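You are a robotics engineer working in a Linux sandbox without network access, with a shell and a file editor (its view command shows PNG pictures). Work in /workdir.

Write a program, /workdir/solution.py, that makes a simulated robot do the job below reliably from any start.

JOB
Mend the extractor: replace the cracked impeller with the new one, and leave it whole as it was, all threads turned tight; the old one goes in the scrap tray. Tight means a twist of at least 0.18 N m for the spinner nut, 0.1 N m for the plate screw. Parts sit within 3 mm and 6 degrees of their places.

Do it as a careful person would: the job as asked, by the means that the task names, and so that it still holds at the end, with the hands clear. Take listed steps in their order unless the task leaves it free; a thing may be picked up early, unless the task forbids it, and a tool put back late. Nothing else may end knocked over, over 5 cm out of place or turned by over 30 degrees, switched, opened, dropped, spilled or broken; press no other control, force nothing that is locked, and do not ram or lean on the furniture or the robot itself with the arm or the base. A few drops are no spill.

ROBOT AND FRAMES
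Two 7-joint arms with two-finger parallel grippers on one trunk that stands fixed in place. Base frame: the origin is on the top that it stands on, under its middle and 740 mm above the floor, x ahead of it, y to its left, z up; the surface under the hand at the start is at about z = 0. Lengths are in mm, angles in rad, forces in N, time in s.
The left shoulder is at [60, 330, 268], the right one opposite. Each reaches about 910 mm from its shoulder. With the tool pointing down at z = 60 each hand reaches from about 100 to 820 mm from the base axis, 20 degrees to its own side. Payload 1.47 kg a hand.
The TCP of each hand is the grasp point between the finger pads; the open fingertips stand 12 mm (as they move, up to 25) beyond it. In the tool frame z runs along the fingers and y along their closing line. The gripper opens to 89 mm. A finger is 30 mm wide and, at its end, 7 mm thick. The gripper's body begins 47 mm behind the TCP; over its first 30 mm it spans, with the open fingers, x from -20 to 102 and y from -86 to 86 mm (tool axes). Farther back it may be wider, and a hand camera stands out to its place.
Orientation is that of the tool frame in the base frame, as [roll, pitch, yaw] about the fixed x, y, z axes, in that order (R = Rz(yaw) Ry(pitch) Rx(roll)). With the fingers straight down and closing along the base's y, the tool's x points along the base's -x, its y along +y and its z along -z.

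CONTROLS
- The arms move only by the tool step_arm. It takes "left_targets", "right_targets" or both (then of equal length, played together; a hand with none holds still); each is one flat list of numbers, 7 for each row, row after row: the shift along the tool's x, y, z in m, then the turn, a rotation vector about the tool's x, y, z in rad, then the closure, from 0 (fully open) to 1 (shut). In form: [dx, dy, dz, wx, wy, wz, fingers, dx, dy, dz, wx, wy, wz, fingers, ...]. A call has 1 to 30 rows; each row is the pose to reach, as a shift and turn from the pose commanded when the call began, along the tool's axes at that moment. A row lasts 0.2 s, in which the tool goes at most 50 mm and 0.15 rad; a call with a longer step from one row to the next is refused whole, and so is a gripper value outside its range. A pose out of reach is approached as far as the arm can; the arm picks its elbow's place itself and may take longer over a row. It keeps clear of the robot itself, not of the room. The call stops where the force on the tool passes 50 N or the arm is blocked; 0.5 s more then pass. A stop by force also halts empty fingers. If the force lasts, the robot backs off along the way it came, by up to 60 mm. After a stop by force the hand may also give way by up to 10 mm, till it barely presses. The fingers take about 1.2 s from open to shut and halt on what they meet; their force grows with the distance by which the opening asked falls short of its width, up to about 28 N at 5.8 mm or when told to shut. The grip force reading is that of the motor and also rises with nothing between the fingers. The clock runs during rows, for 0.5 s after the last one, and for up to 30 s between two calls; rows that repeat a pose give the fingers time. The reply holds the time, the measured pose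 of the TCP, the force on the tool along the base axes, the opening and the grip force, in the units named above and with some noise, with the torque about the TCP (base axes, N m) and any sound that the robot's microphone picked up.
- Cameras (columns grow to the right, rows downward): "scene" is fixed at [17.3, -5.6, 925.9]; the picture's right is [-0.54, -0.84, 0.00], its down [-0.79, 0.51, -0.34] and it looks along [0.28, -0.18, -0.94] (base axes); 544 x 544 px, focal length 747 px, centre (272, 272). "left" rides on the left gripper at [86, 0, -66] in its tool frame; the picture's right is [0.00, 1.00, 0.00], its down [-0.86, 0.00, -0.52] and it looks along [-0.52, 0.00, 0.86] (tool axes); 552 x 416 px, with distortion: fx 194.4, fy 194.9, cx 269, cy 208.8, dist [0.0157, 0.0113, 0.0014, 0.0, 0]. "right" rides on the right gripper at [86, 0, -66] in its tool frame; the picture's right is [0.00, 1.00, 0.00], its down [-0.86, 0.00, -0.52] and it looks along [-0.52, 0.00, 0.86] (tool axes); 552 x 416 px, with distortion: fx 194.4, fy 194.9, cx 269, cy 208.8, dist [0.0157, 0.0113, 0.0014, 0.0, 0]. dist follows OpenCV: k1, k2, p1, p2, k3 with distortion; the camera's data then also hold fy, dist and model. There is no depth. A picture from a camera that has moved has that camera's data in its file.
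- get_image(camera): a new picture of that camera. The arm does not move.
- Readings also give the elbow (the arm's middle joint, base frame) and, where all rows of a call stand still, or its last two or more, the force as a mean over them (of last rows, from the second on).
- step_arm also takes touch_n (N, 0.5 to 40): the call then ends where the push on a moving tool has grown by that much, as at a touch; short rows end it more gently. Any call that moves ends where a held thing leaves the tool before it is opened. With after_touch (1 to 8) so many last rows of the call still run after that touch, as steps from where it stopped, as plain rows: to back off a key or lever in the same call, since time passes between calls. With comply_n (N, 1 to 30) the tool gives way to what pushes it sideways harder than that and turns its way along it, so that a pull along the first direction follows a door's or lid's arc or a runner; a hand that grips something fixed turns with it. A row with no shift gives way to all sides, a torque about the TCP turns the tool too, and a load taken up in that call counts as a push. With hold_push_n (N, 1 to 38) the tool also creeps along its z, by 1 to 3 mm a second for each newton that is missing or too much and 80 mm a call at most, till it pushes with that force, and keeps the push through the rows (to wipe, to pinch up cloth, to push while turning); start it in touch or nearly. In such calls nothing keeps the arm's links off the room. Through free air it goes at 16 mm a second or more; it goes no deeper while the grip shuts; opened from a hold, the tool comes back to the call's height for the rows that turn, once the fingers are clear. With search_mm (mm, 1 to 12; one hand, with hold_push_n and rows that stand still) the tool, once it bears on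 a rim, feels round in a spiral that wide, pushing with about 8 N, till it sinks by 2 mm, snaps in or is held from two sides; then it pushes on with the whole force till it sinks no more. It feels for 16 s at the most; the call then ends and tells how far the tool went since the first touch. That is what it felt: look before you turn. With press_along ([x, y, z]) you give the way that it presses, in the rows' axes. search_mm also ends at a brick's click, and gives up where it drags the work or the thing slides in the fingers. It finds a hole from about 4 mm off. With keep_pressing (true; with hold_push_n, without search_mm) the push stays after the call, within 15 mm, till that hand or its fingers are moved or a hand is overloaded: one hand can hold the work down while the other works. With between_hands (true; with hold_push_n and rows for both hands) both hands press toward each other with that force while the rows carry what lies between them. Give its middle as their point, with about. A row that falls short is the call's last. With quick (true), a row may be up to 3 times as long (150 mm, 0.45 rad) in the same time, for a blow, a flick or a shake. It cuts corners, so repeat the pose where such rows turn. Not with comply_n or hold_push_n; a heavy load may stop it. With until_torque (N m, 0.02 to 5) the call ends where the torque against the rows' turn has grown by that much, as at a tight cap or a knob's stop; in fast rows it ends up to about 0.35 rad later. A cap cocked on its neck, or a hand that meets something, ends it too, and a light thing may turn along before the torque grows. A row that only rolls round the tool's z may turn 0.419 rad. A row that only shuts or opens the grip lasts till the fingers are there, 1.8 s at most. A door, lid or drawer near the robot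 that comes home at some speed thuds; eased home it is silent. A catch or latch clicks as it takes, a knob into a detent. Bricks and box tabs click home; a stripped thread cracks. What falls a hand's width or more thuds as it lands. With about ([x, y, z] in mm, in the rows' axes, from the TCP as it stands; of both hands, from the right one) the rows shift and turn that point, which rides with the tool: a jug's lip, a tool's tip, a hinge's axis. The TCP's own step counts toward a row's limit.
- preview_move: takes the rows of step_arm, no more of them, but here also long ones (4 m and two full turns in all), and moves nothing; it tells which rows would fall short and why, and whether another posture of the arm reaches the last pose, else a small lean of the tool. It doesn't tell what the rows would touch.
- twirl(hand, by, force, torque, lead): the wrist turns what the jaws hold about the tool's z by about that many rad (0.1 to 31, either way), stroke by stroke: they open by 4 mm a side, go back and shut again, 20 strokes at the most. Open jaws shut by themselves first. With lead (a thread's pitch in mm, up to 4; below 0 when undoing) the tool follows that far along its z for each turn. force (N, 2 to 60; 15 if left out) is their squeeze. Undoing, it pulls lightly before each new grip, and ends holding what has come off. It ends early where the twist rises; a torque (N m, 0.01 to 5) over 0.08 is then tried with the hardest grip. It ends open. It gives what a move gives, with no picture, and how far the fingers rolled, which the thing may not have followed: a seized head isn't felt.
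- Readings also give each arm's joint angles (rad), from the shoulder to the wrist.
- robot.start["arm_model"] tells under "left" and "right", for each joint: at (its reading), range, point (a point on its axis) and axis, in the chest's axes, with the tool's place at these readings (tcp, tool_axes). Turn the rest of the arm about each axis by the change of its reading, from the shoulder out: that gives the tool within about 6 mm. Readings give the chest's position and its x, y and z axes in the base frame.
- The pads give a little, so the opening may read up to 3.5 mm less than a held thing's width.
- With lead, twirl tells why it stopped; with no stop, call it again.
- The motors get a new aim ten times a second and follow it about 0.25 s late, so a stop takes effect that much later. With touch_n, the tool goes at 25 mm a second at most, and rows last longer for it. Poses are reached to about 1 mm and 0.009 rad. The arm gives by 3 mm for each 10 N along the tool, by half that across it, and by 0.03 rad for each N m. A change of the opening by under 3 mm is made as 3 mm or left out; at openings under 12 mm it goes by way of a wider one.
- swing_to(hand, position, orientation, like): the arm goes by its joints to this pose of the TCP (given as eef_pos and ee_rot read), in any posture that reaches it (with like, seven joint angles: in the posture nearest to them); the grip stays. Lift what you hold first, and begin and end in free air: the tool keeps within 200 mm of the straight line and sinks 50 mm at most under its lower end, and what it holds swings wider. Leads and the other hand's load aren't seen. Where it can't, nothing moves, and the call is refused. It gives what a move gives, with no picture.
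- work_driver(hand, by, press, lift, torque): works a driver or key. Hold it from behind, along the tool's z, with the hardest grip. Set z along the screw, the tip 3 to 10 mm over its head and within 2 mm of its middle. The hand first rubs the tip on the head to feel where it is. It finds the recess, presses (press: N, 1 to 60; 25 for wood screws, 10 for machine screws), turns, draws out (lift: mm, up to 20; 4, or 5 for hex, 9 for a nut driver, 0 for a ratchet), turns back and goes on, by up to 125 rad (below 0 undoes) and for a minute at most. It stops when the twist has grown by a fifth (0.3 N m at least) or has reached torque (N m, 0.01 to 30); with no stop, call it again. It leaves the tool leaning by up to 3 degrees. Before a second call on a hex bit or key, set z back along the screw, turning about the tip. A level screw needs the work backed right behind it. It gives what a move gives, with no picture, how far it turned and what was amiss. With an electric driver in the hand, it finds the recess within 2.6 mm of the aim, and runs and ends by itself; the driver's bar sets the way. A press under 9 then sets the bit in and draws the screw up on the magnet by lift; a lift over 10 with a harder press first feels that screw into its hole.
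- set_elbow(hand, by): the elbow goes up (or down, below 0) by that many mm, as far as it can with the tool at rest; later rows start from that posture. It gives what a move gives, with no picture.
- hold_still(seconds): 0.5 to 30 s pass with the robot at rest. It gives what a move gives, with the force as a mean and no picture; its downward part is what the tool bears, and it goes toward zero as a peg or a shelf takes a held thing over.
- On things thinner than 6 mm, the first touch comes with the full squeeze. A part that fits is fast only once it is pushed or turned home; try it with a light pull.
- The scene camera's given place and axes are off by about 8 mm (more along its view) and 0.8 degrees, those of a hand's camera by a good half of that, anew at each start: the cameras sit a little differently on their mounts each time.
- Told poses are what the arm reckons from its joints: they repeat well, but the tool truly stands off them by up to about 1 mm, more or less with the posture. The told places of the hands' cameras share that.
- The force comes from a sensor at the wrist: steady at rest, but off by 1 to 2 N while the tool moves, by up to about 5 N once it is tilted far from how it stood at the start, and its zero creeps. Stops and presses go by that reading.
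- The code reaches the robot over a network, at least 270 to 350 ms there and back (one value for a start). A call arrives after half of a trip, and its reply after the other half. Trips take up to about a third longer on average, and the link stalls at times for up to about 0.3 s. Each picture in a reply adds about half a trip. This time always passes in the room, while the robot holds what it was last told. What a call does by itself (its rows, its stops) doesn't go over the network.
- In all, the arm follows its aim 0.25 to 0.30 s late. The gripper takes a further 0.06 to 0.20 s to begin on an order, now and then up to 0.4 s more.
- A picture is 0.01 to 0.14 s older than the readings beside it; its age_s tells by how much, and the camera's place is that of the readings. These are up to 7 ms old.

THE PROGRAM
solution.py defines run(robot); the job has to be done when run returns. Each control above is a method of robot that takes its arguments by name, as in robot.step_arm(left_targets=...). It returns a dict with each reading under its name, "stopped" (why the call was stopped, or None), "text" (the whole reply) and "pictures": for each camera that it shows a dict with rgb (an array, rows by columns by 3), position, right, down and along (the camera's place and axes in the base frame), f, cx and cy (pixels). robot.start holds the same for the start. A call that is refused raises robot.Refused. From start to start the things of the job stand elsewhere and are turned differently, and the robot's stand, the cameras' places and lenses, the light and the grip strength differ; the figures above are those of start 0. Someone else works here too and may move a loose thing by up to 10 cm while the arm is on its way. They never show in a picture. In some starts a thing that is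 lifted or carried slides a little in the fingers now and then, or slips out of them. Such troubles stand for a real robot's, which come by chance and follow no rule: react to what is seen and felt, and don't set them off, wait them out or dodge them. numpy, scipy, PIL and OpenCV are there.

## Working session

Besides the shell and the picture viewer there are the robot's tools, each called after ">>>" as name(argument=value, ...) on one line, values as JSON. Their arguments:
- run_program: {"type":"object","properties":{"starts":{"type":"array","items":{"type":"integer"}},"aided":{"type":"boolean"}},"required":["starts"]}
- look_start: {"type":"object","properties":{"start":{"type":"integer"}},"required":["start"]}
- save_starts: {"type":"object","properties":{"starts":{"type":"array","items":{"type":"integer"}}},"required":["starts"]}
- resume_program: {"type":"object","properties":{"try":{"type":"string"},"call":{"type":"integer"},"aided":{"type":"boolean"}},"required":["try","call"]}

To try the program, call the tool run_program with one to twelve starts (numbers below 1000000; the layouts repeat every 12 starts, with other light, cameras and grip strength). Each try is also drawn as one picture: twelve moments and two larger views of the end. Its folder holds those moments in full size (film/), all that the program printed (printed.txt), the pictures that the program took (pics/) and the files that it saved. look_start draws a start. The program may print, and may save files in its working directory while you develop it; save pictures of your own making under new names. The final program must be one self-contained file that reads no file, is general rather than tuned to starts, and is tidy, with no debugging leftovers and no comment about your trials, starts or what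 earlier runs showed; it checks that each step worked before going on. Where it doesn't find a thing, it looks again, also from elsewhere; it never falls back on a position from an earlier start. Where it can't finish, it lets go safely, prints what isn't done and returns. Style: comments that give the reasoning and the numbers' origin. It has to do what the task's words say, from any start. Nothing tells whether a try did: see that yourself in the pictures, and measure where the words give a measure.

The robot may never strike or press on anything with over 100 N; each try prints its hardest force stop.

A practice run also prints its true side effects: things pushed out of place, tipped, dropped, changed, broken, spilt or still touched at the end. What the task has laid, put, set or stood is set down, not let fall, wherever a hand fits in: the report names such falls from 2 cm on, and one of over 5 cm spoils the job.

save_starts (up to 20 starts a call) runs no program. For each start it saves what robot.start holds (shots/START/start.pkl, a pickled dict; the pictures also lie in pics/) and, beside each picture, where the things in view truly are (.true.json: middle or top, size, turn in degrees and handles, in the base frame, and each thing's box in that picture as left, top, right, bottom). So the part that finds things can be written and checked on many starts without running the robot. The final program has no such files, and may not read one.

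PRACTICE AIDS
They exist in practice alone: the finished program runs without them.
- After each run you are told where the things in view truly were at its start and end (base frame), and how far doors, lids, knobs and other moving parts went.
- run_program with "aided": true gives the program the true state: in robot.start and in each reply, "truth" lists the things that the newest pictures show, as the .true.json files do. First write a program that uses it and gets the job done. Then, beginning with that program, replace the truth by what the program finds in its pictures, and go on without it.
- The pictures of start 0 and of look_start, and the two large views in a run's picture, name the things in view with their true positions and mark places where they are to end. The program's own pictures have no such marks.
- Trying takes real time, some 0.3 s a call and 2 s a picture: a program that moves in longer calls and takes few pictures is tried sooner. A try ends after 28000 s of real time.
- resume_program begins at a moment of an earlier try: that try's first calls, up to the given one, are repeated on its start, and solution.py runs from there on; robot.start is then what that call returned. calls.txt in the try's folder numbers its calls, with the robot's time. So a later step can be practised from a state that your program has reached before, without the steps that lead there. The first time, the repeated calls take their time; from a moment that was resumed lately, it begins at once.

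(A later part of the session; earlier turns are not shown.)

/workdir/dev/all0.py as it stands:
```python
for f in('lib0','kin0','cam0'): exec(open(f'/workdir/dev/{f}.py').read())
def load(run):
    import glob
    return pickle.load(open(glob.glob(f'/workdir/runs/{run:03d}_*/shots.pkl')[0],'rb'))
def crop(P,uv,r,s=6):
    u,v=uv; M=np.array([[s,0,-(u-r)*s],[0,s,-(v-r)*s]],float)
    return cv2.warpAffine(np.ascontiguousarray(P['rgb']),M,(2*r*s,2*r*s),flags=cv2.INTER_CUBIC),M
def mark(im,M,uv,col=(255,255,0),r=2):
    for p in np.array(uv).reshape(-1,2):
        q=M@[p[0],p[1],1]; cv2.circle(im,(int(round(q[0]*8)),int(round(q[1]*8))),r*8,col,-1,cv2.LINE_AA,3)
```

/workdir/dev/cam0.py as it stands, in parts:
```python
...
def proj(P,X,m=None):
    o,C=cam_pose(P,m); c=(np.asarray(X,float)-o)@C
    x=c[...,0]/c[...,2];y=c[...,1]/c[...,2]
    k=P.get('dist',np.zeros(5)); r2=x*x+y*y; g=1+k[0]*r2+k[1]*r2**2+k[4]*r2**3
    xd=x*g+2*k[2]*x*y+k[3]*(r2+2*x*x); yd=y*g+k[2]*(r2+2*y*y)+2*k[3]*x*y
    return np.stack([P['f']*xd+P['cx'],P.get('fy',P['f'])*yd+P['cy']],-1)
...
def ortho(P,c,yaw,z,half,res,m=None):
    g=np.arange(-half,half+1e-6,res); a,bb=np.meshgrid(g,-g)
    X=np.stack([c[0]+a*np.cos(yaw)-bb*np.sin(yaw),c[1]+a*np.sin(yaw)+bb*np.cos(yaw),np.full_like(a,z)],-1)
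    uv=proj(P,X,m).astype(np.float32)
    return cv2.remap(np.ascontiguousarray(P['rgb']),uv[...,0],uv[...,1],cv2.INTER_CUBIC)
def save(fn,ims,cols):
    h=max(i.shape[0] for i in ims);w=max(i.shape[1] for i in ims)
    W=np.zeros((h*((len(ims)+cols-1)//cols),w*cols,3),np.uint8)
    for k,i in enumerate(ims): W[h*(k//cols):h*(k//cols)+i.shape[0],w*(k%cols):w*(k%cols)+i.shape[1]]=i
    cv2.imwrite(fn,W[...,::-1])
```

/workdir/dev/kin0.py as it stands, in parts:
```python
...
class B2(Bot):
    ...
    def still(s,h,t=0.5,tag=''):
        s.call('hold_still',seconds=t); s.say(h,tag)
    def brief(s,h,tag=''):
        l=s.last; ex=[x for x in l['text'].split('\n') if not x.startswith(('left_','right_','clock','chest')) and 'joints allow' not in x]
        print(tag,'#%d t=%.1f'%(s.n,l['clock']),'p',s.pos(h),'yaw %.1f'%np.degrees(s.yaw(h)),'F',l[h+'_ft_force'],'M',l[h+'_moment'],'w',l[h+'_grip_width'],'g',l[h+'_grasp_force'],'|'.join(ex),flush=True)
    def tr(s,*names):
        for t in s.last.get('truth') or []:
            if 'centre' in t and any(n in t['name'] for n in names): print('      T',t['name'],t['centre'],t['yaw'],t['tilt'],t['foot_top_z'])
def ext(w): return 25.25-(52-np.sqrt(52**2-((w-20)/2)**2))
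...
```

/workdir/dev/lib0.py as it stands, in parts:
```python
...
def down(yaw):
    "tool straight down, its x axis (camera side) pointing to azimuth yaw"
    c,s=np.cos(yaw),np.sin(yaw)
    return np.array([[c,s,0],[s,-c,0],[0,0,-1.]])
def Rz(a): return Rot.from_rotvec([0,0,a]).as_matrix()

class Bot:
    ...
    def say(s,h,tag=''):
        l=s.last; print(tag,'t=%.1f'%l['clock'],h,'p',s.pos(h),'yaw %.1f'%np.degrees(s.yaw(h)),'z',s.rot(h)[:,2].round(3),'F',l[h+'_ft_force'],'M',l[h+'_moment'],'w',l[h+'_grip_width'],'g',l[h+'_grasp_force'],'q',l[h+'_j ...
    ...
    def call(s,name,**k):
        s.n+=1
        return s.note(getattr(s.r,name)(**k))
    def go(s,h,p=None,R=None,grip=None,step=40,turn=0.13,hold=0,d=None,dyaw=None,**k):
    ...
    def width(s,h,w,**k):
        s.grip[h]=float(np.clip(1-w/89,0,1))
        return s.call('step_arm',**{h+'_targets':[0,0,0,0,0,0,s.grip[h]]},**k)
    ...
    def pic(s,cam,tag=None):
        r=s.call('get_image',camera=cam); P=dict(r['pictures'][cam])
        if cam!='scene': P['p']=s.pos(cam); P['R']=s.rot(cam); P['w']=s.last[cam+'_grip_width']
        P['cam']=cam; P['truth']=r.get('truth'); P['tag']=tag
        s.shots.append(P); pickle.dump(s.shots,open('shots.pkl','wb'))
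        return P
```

View /workdir/v1.png

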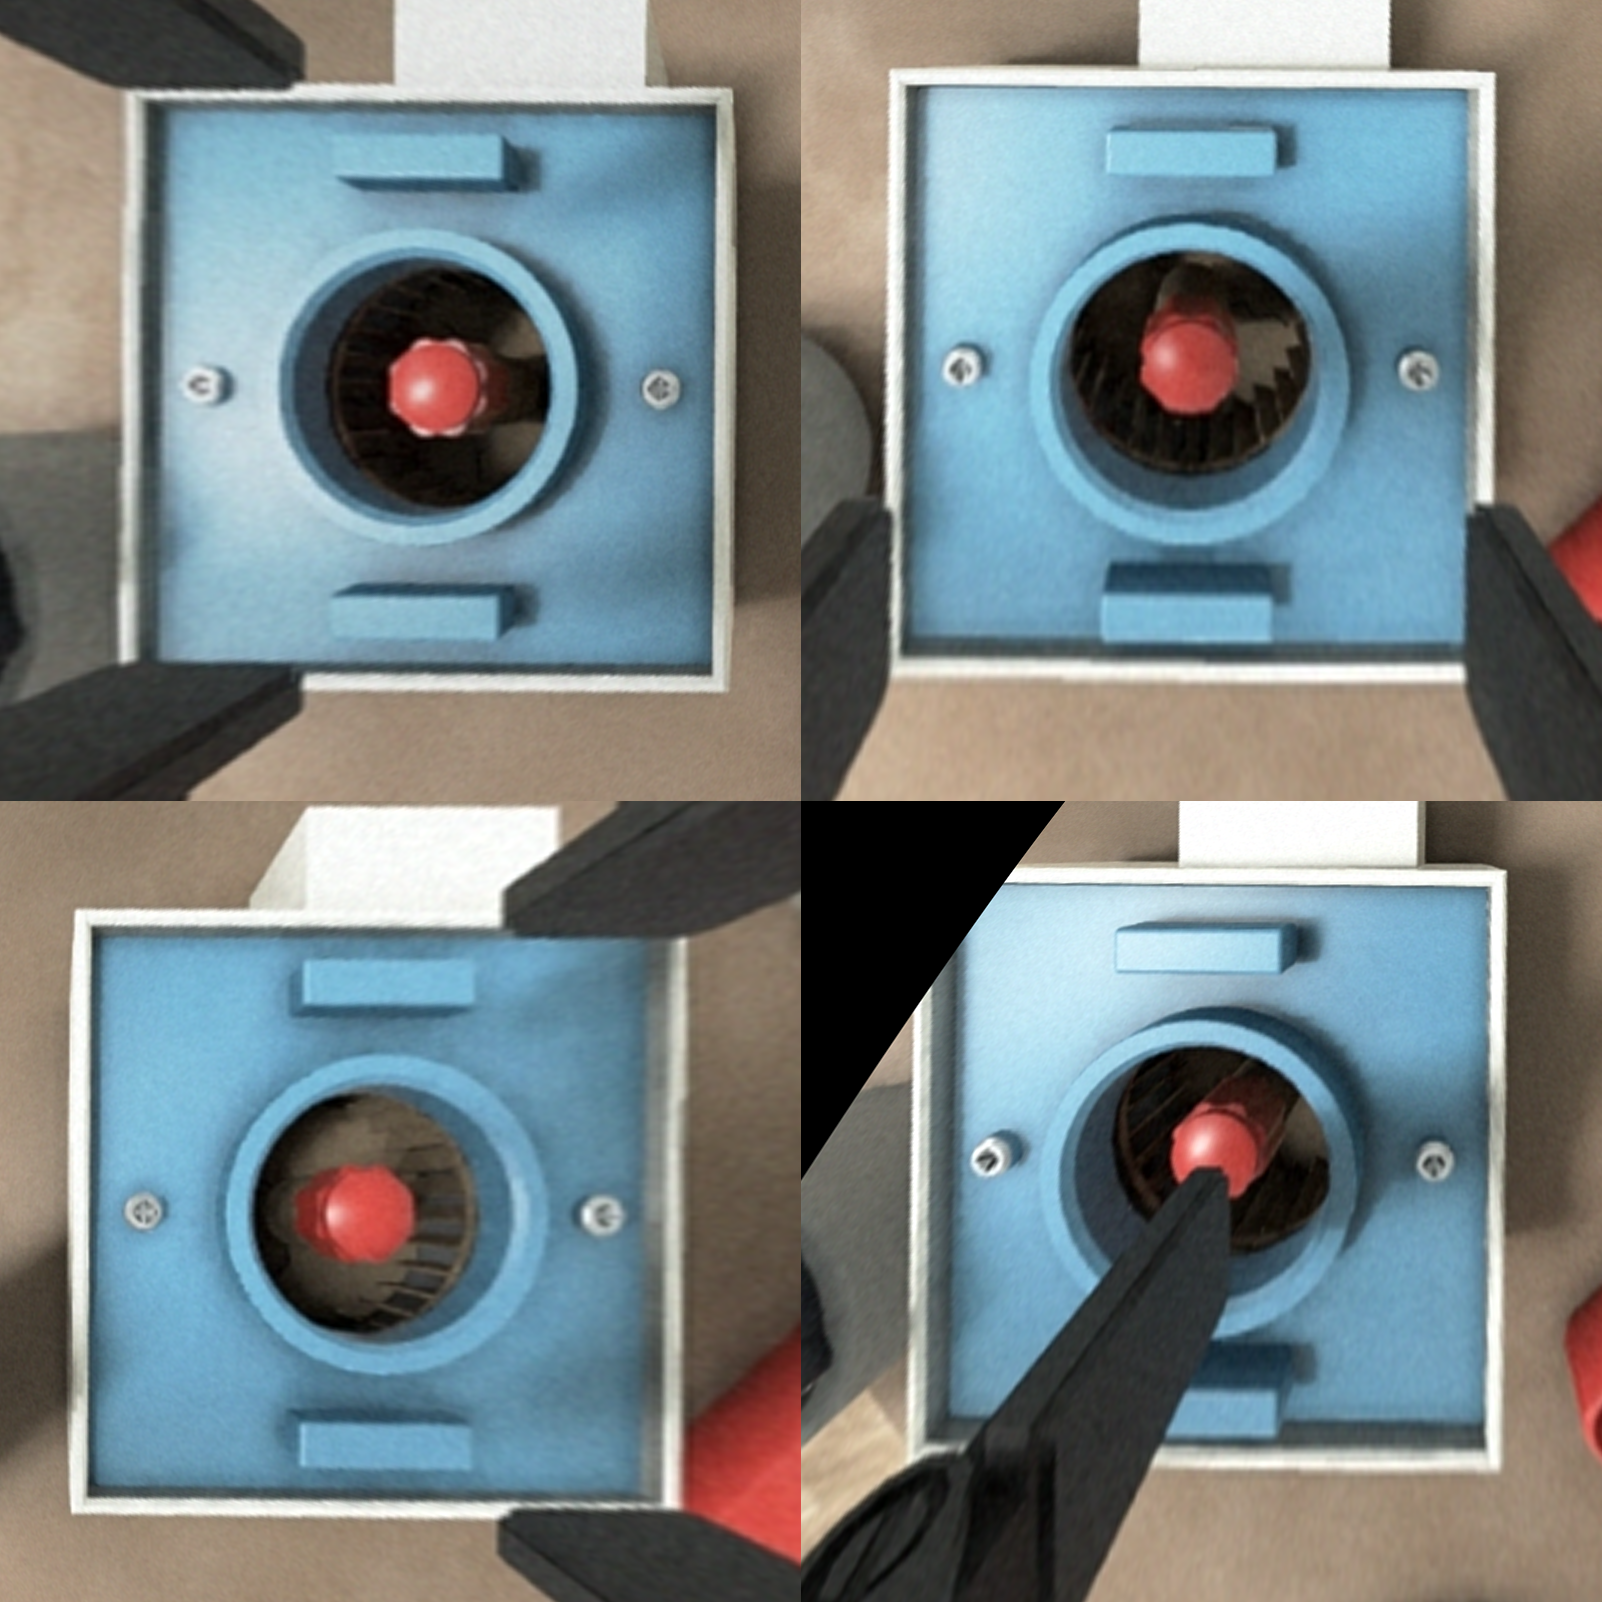

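```bash
cd /workdir; cat > dev/fit0.py <<'E'
def chan(P,name):
    k='_'+name
    if k not in P:
        I=P['rgb'].astype(np.float32); r,g,bl=I[...,0],I[...,1],I[...,2]
        P[k]={'lum':lambda:(r+g+bl)/3,'white':lambda:I.min(2),'blue':lambda:bl-r,'red':lambda:r-(g+bl)/2,'green':lambda:g-(r+bl)/2,'b':lambda:bl}[name]()
    return P[k]
def selfmask(P):
    if '_mask' not in P:
        m=np.ones(P['rgb'].shape[:2],np.uint8); w=P['w']
        for sg in(-1,1):
            pts=[[x,sg*y,z] for x in(-17,17) for y,z in((w/2-2,ext(w)+2),(w/2+10,ext(w)+2),(w/2-2,-35),(w/2+45,-35))]
            uv=proj(P,P['p']+np.array(pts)@P['R'].T)
            cv2.fillConvexPoly(m,cv2.convexHull(uv.astype(np.int32)),0)
        m[330:]=0; m=cv2.erode(m,np.ones((15,15),np.uint8),borderValue=0); P['_mask']=m
    return P['_mask']
def measure(P,ch,X,N,wid,reach,m):
    "N: 3d normals; wid>0 bright ridge of that width, 0: edge bright inside (falls along N)"
    uv=proj(P,X,m); T=np.cross(N,[0,0,1.]); t=proj(P,X+T,m)-uv; t/=np.linalg.norm(t,axis=1)[:,None]
    n=np.c_[t[:,1],-t[:,0]]; sc=((proj(P,X+N,m)-uv)*n).sum(1); n*=np.sign(sc)[:,None]; sc=np.abs(sc)
    s=np.arange(-reach,reach+.01,.25); I=chan(P,ch)
    def prof(off):
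        return sum(map_coordinates(I,np.moveaxis((uv[:,None]+(s[None]+off[:,None])[...,None]*n[:,None]+a*t[:,None])[...,::-1],-1,0),order=1) for a in(-1.5,0,1.5))/3
    hw=wid*sc/2
    if wid>0:
        g1=prof(-hw+.75)-prof(-hw-.75); g2=prof(hw-.75)-prof(hw+.75); r=np.sqrt(np.maximum(g1,0)*np.maximum(g2,0))
    else: r=prof(hw-.75)-prof(hw+.75)
    r=gaussian_filter(r,(0,2),mode='nearest'); i=r.argmax(1); j=np.clip(i,1,len(s)-2); a=np.arange(len(X))
    d=(r[a,j-1]-r[a,j+1])/(2*(r[a,j-1]-2*r[a,j]+r[a,j+1])-1e-9)
    f=uv+(s[j]+.25*np.clip(d,-1,1))[:,None]*n
    H,W=I.shape; ok=(i==j)&(r[a,j]>8)&(selfmask(P)[np.clip(f[:,1],0,H-1).astype(int),np.clip(f[:,0],0,W-1).astype(int)]>0)
    return f,n,ok
def square(h,z,n=12,span=.8):
    t=np.linspace(-span,span,n)*h; X=[];N=[]
    for k in range(4):
        Rk=Rz(k*np.pi/2); X.append(np.c_[np.full(n,h),t,np.full(n,z)]@Rk.T); N.append(np.tile(Rk[:,0],(n,1)))
    return np.vstack(X),np.vstack(N)
def circle(r,z,n=24,c=(0,0)):
    a=np.arange(n)*2*np.pi/n; N=np.c_[np.cos(a),np.sin(a),0*a]; return N*r+[c[0],c[1],z],N
def bundle(views,model,x0,d0,dsig,m0=np.zeros(6),reaches=(8,5,3,2,2),show=None):
    "model(dims)->list of (X,N,channel,width)"
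    v=np.r_[x0,m0,d0]; 
    def place(v): return [(X@Rz(v[2]).T+[v[0],v[1],0],N@Rz(v[2]).T,c,w) for X,N,c,w in model(v[9:])]
    for reach in reaches:
        parts=place(v); obs=[[measure(P,c,X,N,w,reach,v[3:9]) for X,N,c,w in parts] for P in views]
        def res(v,raw=False):
            parts=place(v); out=[]
            for P,ob in zip(views,obs):
                out.append(np.concatenate([((proj(P,X,v[3:9])-f)*n).sum(1)[ok] for (X,_,_,_),(f,n,ok) in zip(parts,ob)]))
            if raw: return out
            return np.r_[np.concatenate(out),v[3:6]/5,v[6:9]/.01,(v[9:]-d0)/dsig]
        v=least_squares(res,v,loss='cauchy',f_scale=max(.3,reach/8),x_scale='jac').x
    print('pose',v[:2],np.degrees(v[2]).round(2),'mount',v[3:6],np.degrees(v[6:9]),'dims',v[9:],'\n med',[(len(r),round(float(np.median(np.abs(r))),2)) for r in res(v,True)])
    return v,obs
E
sed -i "s/('lib0','kin0','cam0')/('lib0','kin0','cam0','fit0')/" dev/all0.py
python3 - <<'E'
exec(open('/workdir/dev/all0.py').read())
S=load(9)[1:6]
def plate(d): 
    return [(*square(d[0],d[1],20),'white',4),(*circle(d[2],d[3],16,(d[4],0)),'white',0),(*circle(d[2],d[3],16,(-d[4],0)),'white',0)]
v,_=bundle(S,lambda d:plate([78,62,5,59,61])[:1],[176.6,-47,np.radians(-36)],np.zeros(0),np.zeros(0),reaches=(14,8,4))
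v,obs=bundle(S,plate,v[:3],np.array([78,62,5,59,61.]),np.array([3,.01,3,3,3]),m0=v[3:9],reaches=(3,2,2))
np.save('/workdir/m6r.npy',v[3:9])
v2,obs=bundle(S,plate,v[:3],np.array([78,62,5,59,61.]),np.array([3,5,3,3,3]),m0=v[3:9],reaches=(3,2,2))
S=load(6)[1:10]
def gr(d): return [(*square(d[i],d[4],14),'white',6) for i in range(4)]
v,_=bundle(S,lambda d:[(*square(80,75,20),'white',0)],[175,-45,np.radians(-36)],np.zeros(0),np.zeros(0),reaches=(6,4,2))
v,obs=bundle(S,gr,v[:3],np.array([28,40,52,64,74.]),np.array([3,3,3,3,.01]),m0=v[3:9],reaches=(3,2,2))
v,obs=bundle(S,gr,v[:3],v[9:],np.array([3,3,3,3,3]),m0=v[3:9],reaches=(3,2,2))
np.save('/workdir/m6l.npy',v[3:9])
S=load(9); m=np.load('/workdir/m6r.npy')
save('/workdir/v1.png',[ortho(S[i],(176.6,-47),np.radians(-36),z,100,0.25,m) for i,z in ((3,67),(3,56))],2)
E
```

```text
pose [176.8  -47.15] -36.04 mount [ 3.16  6.98 -5.35] [ 0.45  0.06 -0.35] dims [] 
 med [(71, 0.15), (67, 0.26), (68, 0.1), (67, 0.15), (60, 0.12)]
pose [176.84 -47.14] -36.07 mount [ 3.15  6.97 -5.31] [ 0.45  0.06 -0.34] dims [77.98 62.    4.97 60.35 61.23] 
 med [(103, 0.16), (99, 0.23), (100, 0.11), (96, 0.18), (92, 0.19)]
pose [176.84 -47.14] -36.07 mount [ 3.15  6.82 -5.06] [ 0.45  0.06 -0.33] dims [77.98 61.71  4.97 60.06 61.23] 
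 med [(103, 0.16), (99, 0.23), (100, 0.11), (96, 0.18), (92, 0.19)]
pose [175.95 -45.34] -37.14 mount [-0.1  -1.34 -2.32] [-0.23  0.01  1.42] dims [] 
 med [(59, 0.12), (67, 0.08), (78, 0.14), (71, 0.09), (57, 0.19), (58, 0.19), (66, 0.32), (66, 0.07), (49, 0.39)]
pose [175.91 -45.34] -37.01 mount [-0.22 -1.96 -0.18] [-0.19  0.07  1.25] dims [29.14 40.32 51.68 63.05 74.  ] 
 med [(215, 0.11), (214, 0.14), (213, 0.1), (212, 0.11), (224, 0.16), (213, 0.16), (223, 0.22), (205, 0.15), (175, 0.26)]
pose [175.91 -45.34] -37.01 mount [-0.22 -2.07  0.01] [-0.19  0.07  1.25] dims [29.14 40.32 51.68 63.05 73.78] 
 med [(215, 0.11), (214, 0.14), (213, 0.1), (212, 0.11), (224, 0.16), (213, 0.16), (223, 0.22), (205, 0.15), (175, 0.25)]
```

View /workdir/v1.png

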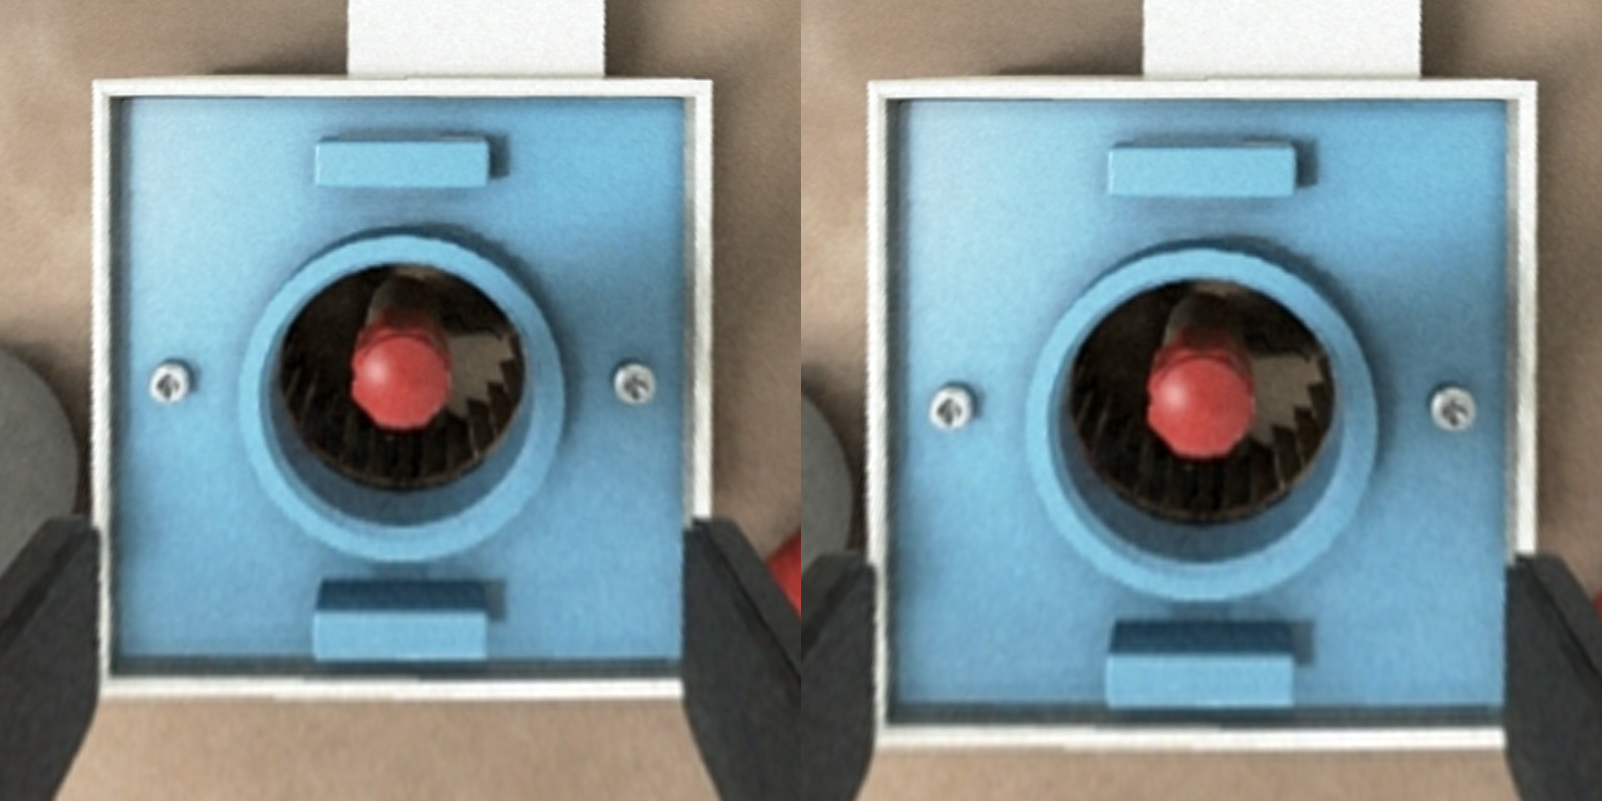

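```bash
cd /workdir; python3 - <<'E'
exec(open('/workdir/dev/all0.py').read())
m=np.load('/workdir/m6r.npy')
ims=[]
def toolplane(P,m,half=25,z0=-30,z1=190,res=.25):
    y,z=np.meshgrid(np.arange(-half,half+1e-6,res),np.arange(z0,z1,res))
    X=P['p']+np.stack([0*y,y,z],-1)@P['R'].T; uv=proj(P,X,m).astype(np.float32)
    im=cv2.remap(np.ascontiguousarray(P['rgb']),uv[...,0],uv[...,1],cv2.INTER_CUBIC)
    im[::8,im.shape[1]//2]=(255,255,0)
    for zz in range(0,z1,20): im[int((zz-z0)/res),:12]=(255,255,0)
    return im
for run,idx in((12,(0,1,2,3)),(11,(0,1))):
  S=load(run)
  for i in idx: ims.append(toolplane(S[i],m))
# free-standing driver from the side view
S=load(9); P=dict(S[8]); P['p']=np.array([197.4,-426.4,184]); P['R']=down(np.radians(-3)); ims.append(toolplane(P,m,z0=-40,z1=180))
P=dict(S[7]); P['p']=np.array([197.4,-426.4,184]); P['R']=down(np.radians(-3)); ims.append(toolplane(P,m,z0=-40,z1=180))
save('/workdir/v1.png',ims,8)
E
```

```text
(no output)
```

View /workdir/v1.png

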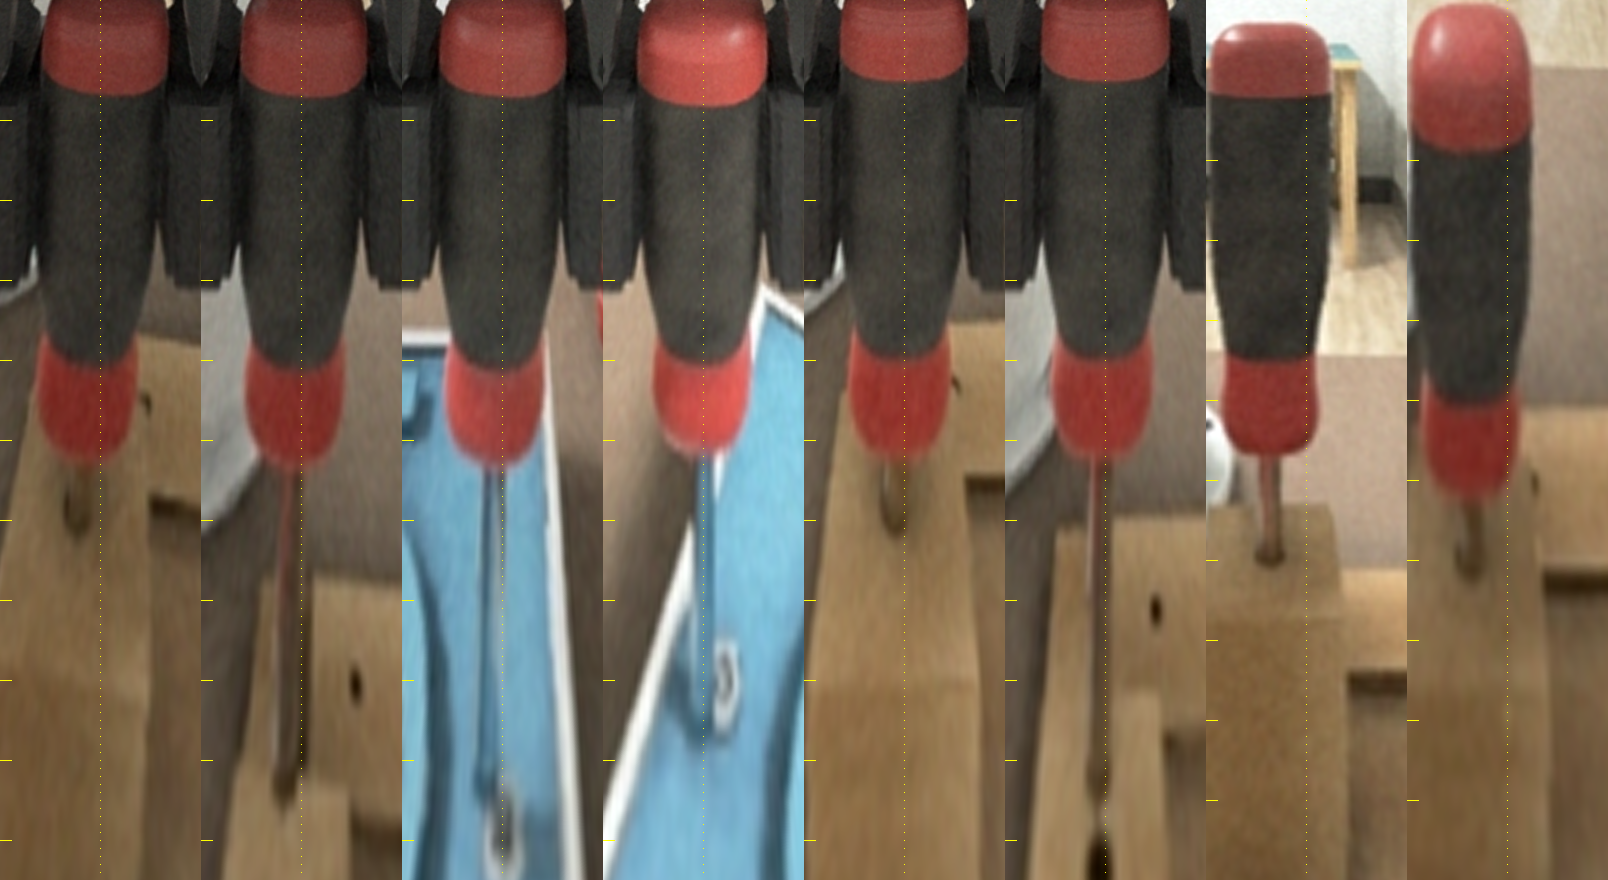

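```bash
cd /workdir; cat > dev/e6.py <<'E'
def run(robot):
    b=B2(robot)
    c=np.array([176.84,-47.14,0.]); Y=np.radians(-36.07); F=lambda x,y,z: c+Rz(Y)@[x,y,z]
    L,R='left','right'
    yd=np.radians(-3)
    tip=np.array([198.4,-417.4,12]); LEN=172
    b.width(R,60); b.go(R,tip+[0,0,240],down(yd)); b.go(R,tip+[0,0,LEN],down(yd),step=10); b.go(R,tip+[0,0,LEN],down(yd),hold=2); b.brief(R)
    b.width(R,0); b.brief(R,'grip'); b.pic(R); b.tr('driver')
    b.go(R,d=[0,0,110],step=10); b.brief(R); b.pic(R); b.tr('driver')
    b.go(R,[260,-300,302],down(np.radians(0)))
    s=F(61.2,0,0)
    b.go(R,s+[0,0,302],down(np.radians(54))); b.say(R)
    b.go(R,s+[0,0,LEN+75],down(np.radians(54)),touch_n=5); b.go(R,s+[0,0,LEN+65],down(np.radians(54)),touch_n=3,hold=2); b.say(R); b.pic(R); b.tr('driver','screw')
    for i in range(1):
        t=time.time()
        r=b.call('work_driver',hand=R,by=-25,press=10,lift=4,torque=1.0); b.brief(R,'wd'); b.say(R); print(time.time()-t); b.pic(R); b.tr('driver','screw')
E
cat dev/lib0.py dev/kin0.py dev/e6.py > solution.py
```

```text
(no output)
```

>>> resume_program(try="009_start6", call=70, aided=true)

```text
start 6: the program ran to its end; ended at 180 s after 15 calls; force stops 0; side effects: xf driver is still touched; picture: runs/013_start6/film.png
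truly, at the start (base frame, mm): fan housing middle [185.0, -31.0, 31.0], turned -36.0 degrees; new impeller middle [210.0, 236.0, 17.0], turned -102.0 degrees; inlet plate middle [175.0, -45.0, 59.0], turned -36.0 degrees; plate screw middle [225.0, -81.0, 51.0], turned -36.0 degrees; fan grille middle [175.0, -45.0, 73.0], turned -36.0 degrees; cracked impeller middle [175.0, -45.0, 29.0], turned -36.0 degrees; scrap tray top [270.0, -271.0, 4.0], turned -83.0 degrees; cross screwdriver middle [198.0, -421.0, 114.0], turned -98.0 degrees; fan leaflet middle [495.0, -136.0, 133.0], turned -89.0 degrees; scrap tray middle [270.0, -271.0, 15.0], turned -83.0 degrees; screwdriver stand middle [170.0, -449.0, 43.0], turned -93.0 degrees
truly, at the end (base frame, mm): fan housing middle [187.0, -33.0, 31.0], turned -36.0 degrees; new impeller middle [210.0, 236.0, 17.0], turned -102.0 degrees; inlet plate middle [177.0, -47.0, 59.0], turned -36.0 degrees; spinner nut middle [177.0, -47.0, 52.0], turned -36.0 degrees; plate screw middle [127.0, -11.0, 51.0], turned -36.0 degrees; plate screw middle [226.0, -83.0, 52.0], turned -104.0 degrees; fan grille middle [380.0, 201.0, 16.0], turned 0.0 degrees; cracked impeller middle [177.0, -47.0, 29.0], turned -36.0 degrees; scrap tray top [270.0, -271.0, 4.0], turned -83.0 degrees; cross screwdriver middle [226.0, -91.0, 158.0], turned 149.0 degrees; scrap tray middle [270.0, -271.0, 15.0], turned -83.0 degrees; fan leaflet middle [495.0, -136.0, 133.0], turned -89.0 degrees; screwdriver stand middle [169.0, -449.0, 43.0], turned -93.0 degrees
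 #4 t=117.7 p [ 198.4 -417.   184.6] yaw -3.1 F [0.1, 0.0, 0.2] M [0.01, 0.01, 0.0] w 60.0 g 0.0 
grip #5 t=119.3 p [ 198.3 -417.   184.6] yaw -3.1 F [-0.1, 0.1, 0.2] M [0.0, -0.01, 0.0] w 29.5 g 28.1 
      T cross screwdriver [198.0, -421.0, 114.0] -98.0 87 [12.0, 217.0]
      T screwdriver stand [170.0, -449.0, 43.0] -93.0 0 [0.0, 85.0]
 #7 t=122.8 p [ 198.1 -417.5  294.1] yaw -3.1 F [-0.3, 0.1, -0.7] M [-0.02, -0.05, 0.0] w 30.0 g 27.6 
      T cross screwdriver [198.0, -422.0, 207.0] -99.0 86 [105.0, 310.0]
      T screwdriver stand [169.0, -449.0, 43.0] -93.0 0 [0.0, 85.0]
 t=128.2 right p [227.2 -84.4 302.1] yaw 54.2 z [ 0. -0. -1.] F [0.0, -0.3, -0.8] M [0.05, -0.02, 0.0] w 29.5 g 28.6 q [0.122, -0.806, 0.59, 2.361, 0.41, 1.499, -0.419] stop None
 t=132.3 right p [225.8 -83.6 246.1] yaw 54.1 z [ 0. -0. -1.] F [-0.1, 0.5, -2.2] M [0.12, -0.07, -0.03] w 29.5 g 27.8 q [0.138, -0.813, 0.656, 2.512, 0.471, 1.353, -0.429] stop stopped in row 1 (right hand): the force on the tool changed by as much as was asked; the commanded pose now lies on the row's line, as far along as the tool got
      T plate screw [127.0, -11.0, 51.0] -36.0 0 [42.0, 60.0]
      T plate screw [226.0, -83.0, 51.0] -34.0 0 [42.0, 60.0]
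      T cross screwdriver [229.0, -85.0, 159.0] -36.0 87 [57.0, 262.0]
      T screwdriver stand [169.0, -449.0, 43.0] -93.0 0 [0.0, 85.0]
wd #14 t=179.4 p [227.6 -91.6 244.6] yaw -92.6 F [0.3, -0.5, 0.2] M [-0.01, -0.05, 0.0] w 29.5 g 27.4 turned: -6.999|stopped: the bit has left its recess
 t=179.4 right p [227.6 -91.6 244.6] yaw -92.6 z [ 0.01 -0.   -1.  ] F [0.3, -0.5, 0.2] M [-0.01, -0.05, 0.0] w 29.5 g 27.4 q [2.187, -1.127, -0.834, 2.492, -0.747, 1.6, -2.944] stop the bit has left its recess
88.28323578834534
      T plate screw [127.0, -11.0, 51.0] -36.0 0 [42.0, 60.0]
      T plate screw [226.0, -83.0, 52.0] -104.0 0 [43.0, 61.0]
      T cross screwdriver [226.0, -91.0, 158.0] 149.0 88 [56.0, 261.0]
      T screwdriver stand [169.0, -449.0, 43.0] -93.0 0 [0.0, 85.0]
```

```bash
cd /workdir; tail -6 runs/013_start6/calls.txt; cat > dev/e7.py <<'E'
def run(robot):
    b=B2(robot); R='right'; b.grip[R]=1.
    def rows(lst,**k):
        out=[]
        for dx,dy,dz,w in lst: out+=[dx/1000,dy/1000,dz/1000,0,0,w,1.]
        t=time.time()
        try: b.call('step_arm',right_targets=[float(x) for x in out],**k)
        except robot.Refused as e: print('REFUSED',e); return
        b.brief(R,'rt %.1f'%(time.time()-t))
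    b.still(R)
    for lst,k in (([(0,0,.1,.4)],{}),([(.1,0,0,.4)],{}),([(0,0,0,.4)],{'about':[1,1,180]})):
        out=[]
        for dx,dy,dz,w in lst: out+=[dx/1000,dy/1000,dz/1000,0,0,w,1.]
        try: print(robot.preview_move(right_targets=out,**k)['text'])
        except Exception as e: print('REF',e)
    rows([(0,0,-6,0)]*3); b.pic(R)
    rows([(0,0,0,.4*i) for i in range(1,6)]+[(0,0,0,2.0)]*2);  b.say(R); b.pic(R)
    rows([(0,0,.5*i,0) for i in range(1,21)],touch_n=4)
    rows([(0,0,0,0)]*4,hold_push_n=8)
    for k in range(10):
        rows([(0,0,0,-.2*i) for i in range(1,3)]+[(0,0,0,-.4)]*3,hold_push_n=8)
    b.say(R); b.pic(R); b.tr('screw')
E
cat dev/lib0.py dev/kin0.py dev/e7.py > solution.py
```

```text
80 128.2 s step_arm
81 131.2 s step_arm
82 132.3 s step_arm
83 132.6 s get_image
84 179.4 s work_driver
85 179.7 s get_image
```

>>> resume_program(try="013_start6", call=82, aided=true)

```text
start 6: the program ran to its end; ended at 164 s after 21 calls; force stops 0; side effects: xf driver is still touched; picture: runs/014_start6/film.png
truly, at the start (base frame, mm): fan housing middle [185.0, -31.0, 31.0], turned -36.0 degrees; new impeller middle [210.0, 236.0, 17.0], turned -102.0 degrees; inlet plate middle [175.0, -45.0, 59.0], turned -36.0 degrees; plate screw middle [225.0, -81.0, 51.0], turned -36.0 degrees; fan grille middle [175.0, -45.0, 73.0], turned -36.0 degrees; cracked impeller middle [175.0, -45.0, 29.0], turned -36.0 degrees; scrap tray top [270.0, -271.0, 4.0], turned -83.0 degrees; cross screwdriver middle [198.0, -421.0, 114.0], turned -98.0 degrees; fan leaflet middle [495.0, -136.0, 133.0], turned -89.0 degrees; scrap tray middle [270.0, -271.0, 15.0], turned -83.0 degrees; screwdriver stand middle [170.0, -449.0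, 43.0], turned -93.0 degrees
truly, at the end (base frame, mm): fan housing middle [187.0, -33.0, 31.0], turned -36.0 degrees; new impeller middle [210.0, 236.0, 17.0], turned -102.0 degrees; inlet plate middle [177.0, -47.0, 59.0], turned -36.0 degrees; spinner nut middle [177.0, -47.0, 52.0], turned -36.0 degrees; plate screw middle [128.0, -11.0, 51.0], turned -36.0 degrees; plate screw middle [226.0, -83.0, 52.0], turned 164.0 degrees; fan grille middle [380.0, 201.0, 16.0], turned 0.0 degrees; cracked impeller middle [177.0, -47.0, 29.0], turned -36.0 degrees; scrap tray top [270.0, -271.0, 4.0], turned -83.0 degrees; cross screwdriver middle [227.0, -79.0, 160.0], turned 66.0 degrees; scrap tray middle [270.0, -271.0, 15.0], turned -83.0 degrees; fan leaflet middle [495.0, -136.0, 133.0], turned -89.0 degrees; screwdriver stand middle [170.0, -449.0, 43.0], turned -93.0 degrees
 t=133.4 right p [226.  -82.7 236. ] yaw 53.7 z [-0. -0. -1.] F [-0.1, 0.1, -0.7] M [0.0, -0.02, 0.0] w 29.5 g 27.8 q [0.143, -0.803, 0.67, 2.532, 0.478, 1.323, -0.417] stop None
every row is in reach
every row is in reach
every row is in reach
rt 1.4 #2 t=135.7 p [226.  -82.7 242.2] yaw 53.7 F [-0.1, 0.1, -0.9] M [-0.01, -0.01, 0.0] w 29.5 g 27.5 
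rt 2.5 #4 t=138.4 p [226.4 -82.4 242.2] yaw -60.6 F [-0.1, 0.0, -0.6] M [-0.01, -0.02, 0.0] w 29.5 g 27.7 
 t=138.4 right p [226.4 -82.4 242.2] yaw -60.6 z [-0.  0. -1.] F [-0.1, 0.0, -0.6] M [-0.01, -0.02, 0.0] w 29.5 g 27.7 q [-0.309, -1.157, 0.873, 2.471, 0.784, 1.625, 1.246] stop None
rt 4.6 #6 t=143.7 p [226.2 -82.  232.2] yaw -60.6 F [-0.1, -0.1, -0.5] M [0.02, -0.02, 0.0] w 29.5 g 27.9 
rt 3.0 #7 t=145.2 p [226.  -82.2 230.5] yaw -60.5 F [-0.8, -0.6, 6.7] M [-0.09, 0.16, 0.0] w 29.5 g 27.3 
rt 4.1 #8 t=147.0 p [225.6 -82.2 229.3] yaw -37.9 F [-0.5, -0.4, 6.6] M [-0.05, 0.02, -0.02] w 29.5 g 27.9 
rt 4.1 #9 t=148.8 p [225.3 -81.9 229.4] yaw -14.9 F [-1.0, -1.5, 8.8] M [-0.29, 0.18, 0.0] w 29.5 g 27.9 
rt 4.1 #10 t=150.6 p [226.7 -82.2 229.7] yaw 8.0 F [0.2, -0.5, 6.2] M [-0.16, 0.02, 0.0] w 29.5 g 27.5 
rt 4.2 #11 t=152.4 p [226.4 -81.4 229.9] yaw 30.8 F [-1.2, -0.7, 8.3] M [-0.17, 0.14, -0.01] w 29.5 g 27.9 
rt 4.5 #12 t=154.2 p [226.5 -81.9 230. ] yaw 53.8 F [-0.9, -0.5, 8.0] M [-0.09, 0.18, -0.02] w 29.5 g 27.7 
rt 4.4 #13 t=156.0 p [226.3 -81.9 230.1] yaw 76.7 F [-0.8, -0.4, 7.9] M [-0.11, 0.19, 0.0] w 29.5 g 27.5 
rt 4.5 #14 t=157.8 p [226.2 -81.8 230.1] yaw 99.5 F [-0.5, -0.5, 6.3] M [-0.15, 0.11, 0.0] w 29.5 g 28.0 
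rt 4.6 #15 t=159.6 p [226.  -81.5 230.2] yaw 122.7 F [-0.7, -0.8, 7.9] M [-0.14, 0.2, -0.01] w 29.5 g 27.5 
rt 4.4 #16 t=161.4 p [225.9 -81.4 230.3] yaw 145.4 F [-1.1, -1.0, 8.1] M [-0.13, 0.2, 0.0] w 29.5 g 27.9 
rt 4.5 #17 t=163.2 p [226.  -81.9 230.4] yaw 168.3 F [-1.4, -1.9, 8.5] M [-0.29, 0.28, -0.01] w 29.5 g 27.9 
 t=163.2 right p [226.  -81.9 230.4] yaw 168.3 z [-0. -0. -1.] F [-1.4, -1.9, 8.5] M [-0.29, 0.28, -0.01] w 29.5 g 27.9 q [0.677, -0.623, 0.26, 2.569, 0.162, 1.187, -2.11] stop None
      T plate screw [128.0, -11.0, 51.0] -36.0 0 [42.0, 60.0]
      T plate screw [226.0, -83.0, 52.0] 164.0 0 [43.0, 61.0]
      T cross screwdriver [227.0, -79.0, 160.0] 66.0 87 [57.0, 263.0]
      T screwdriver stand [170.0, -449.0, 43.0] -93.0 0 [0.0, 85.0]
```

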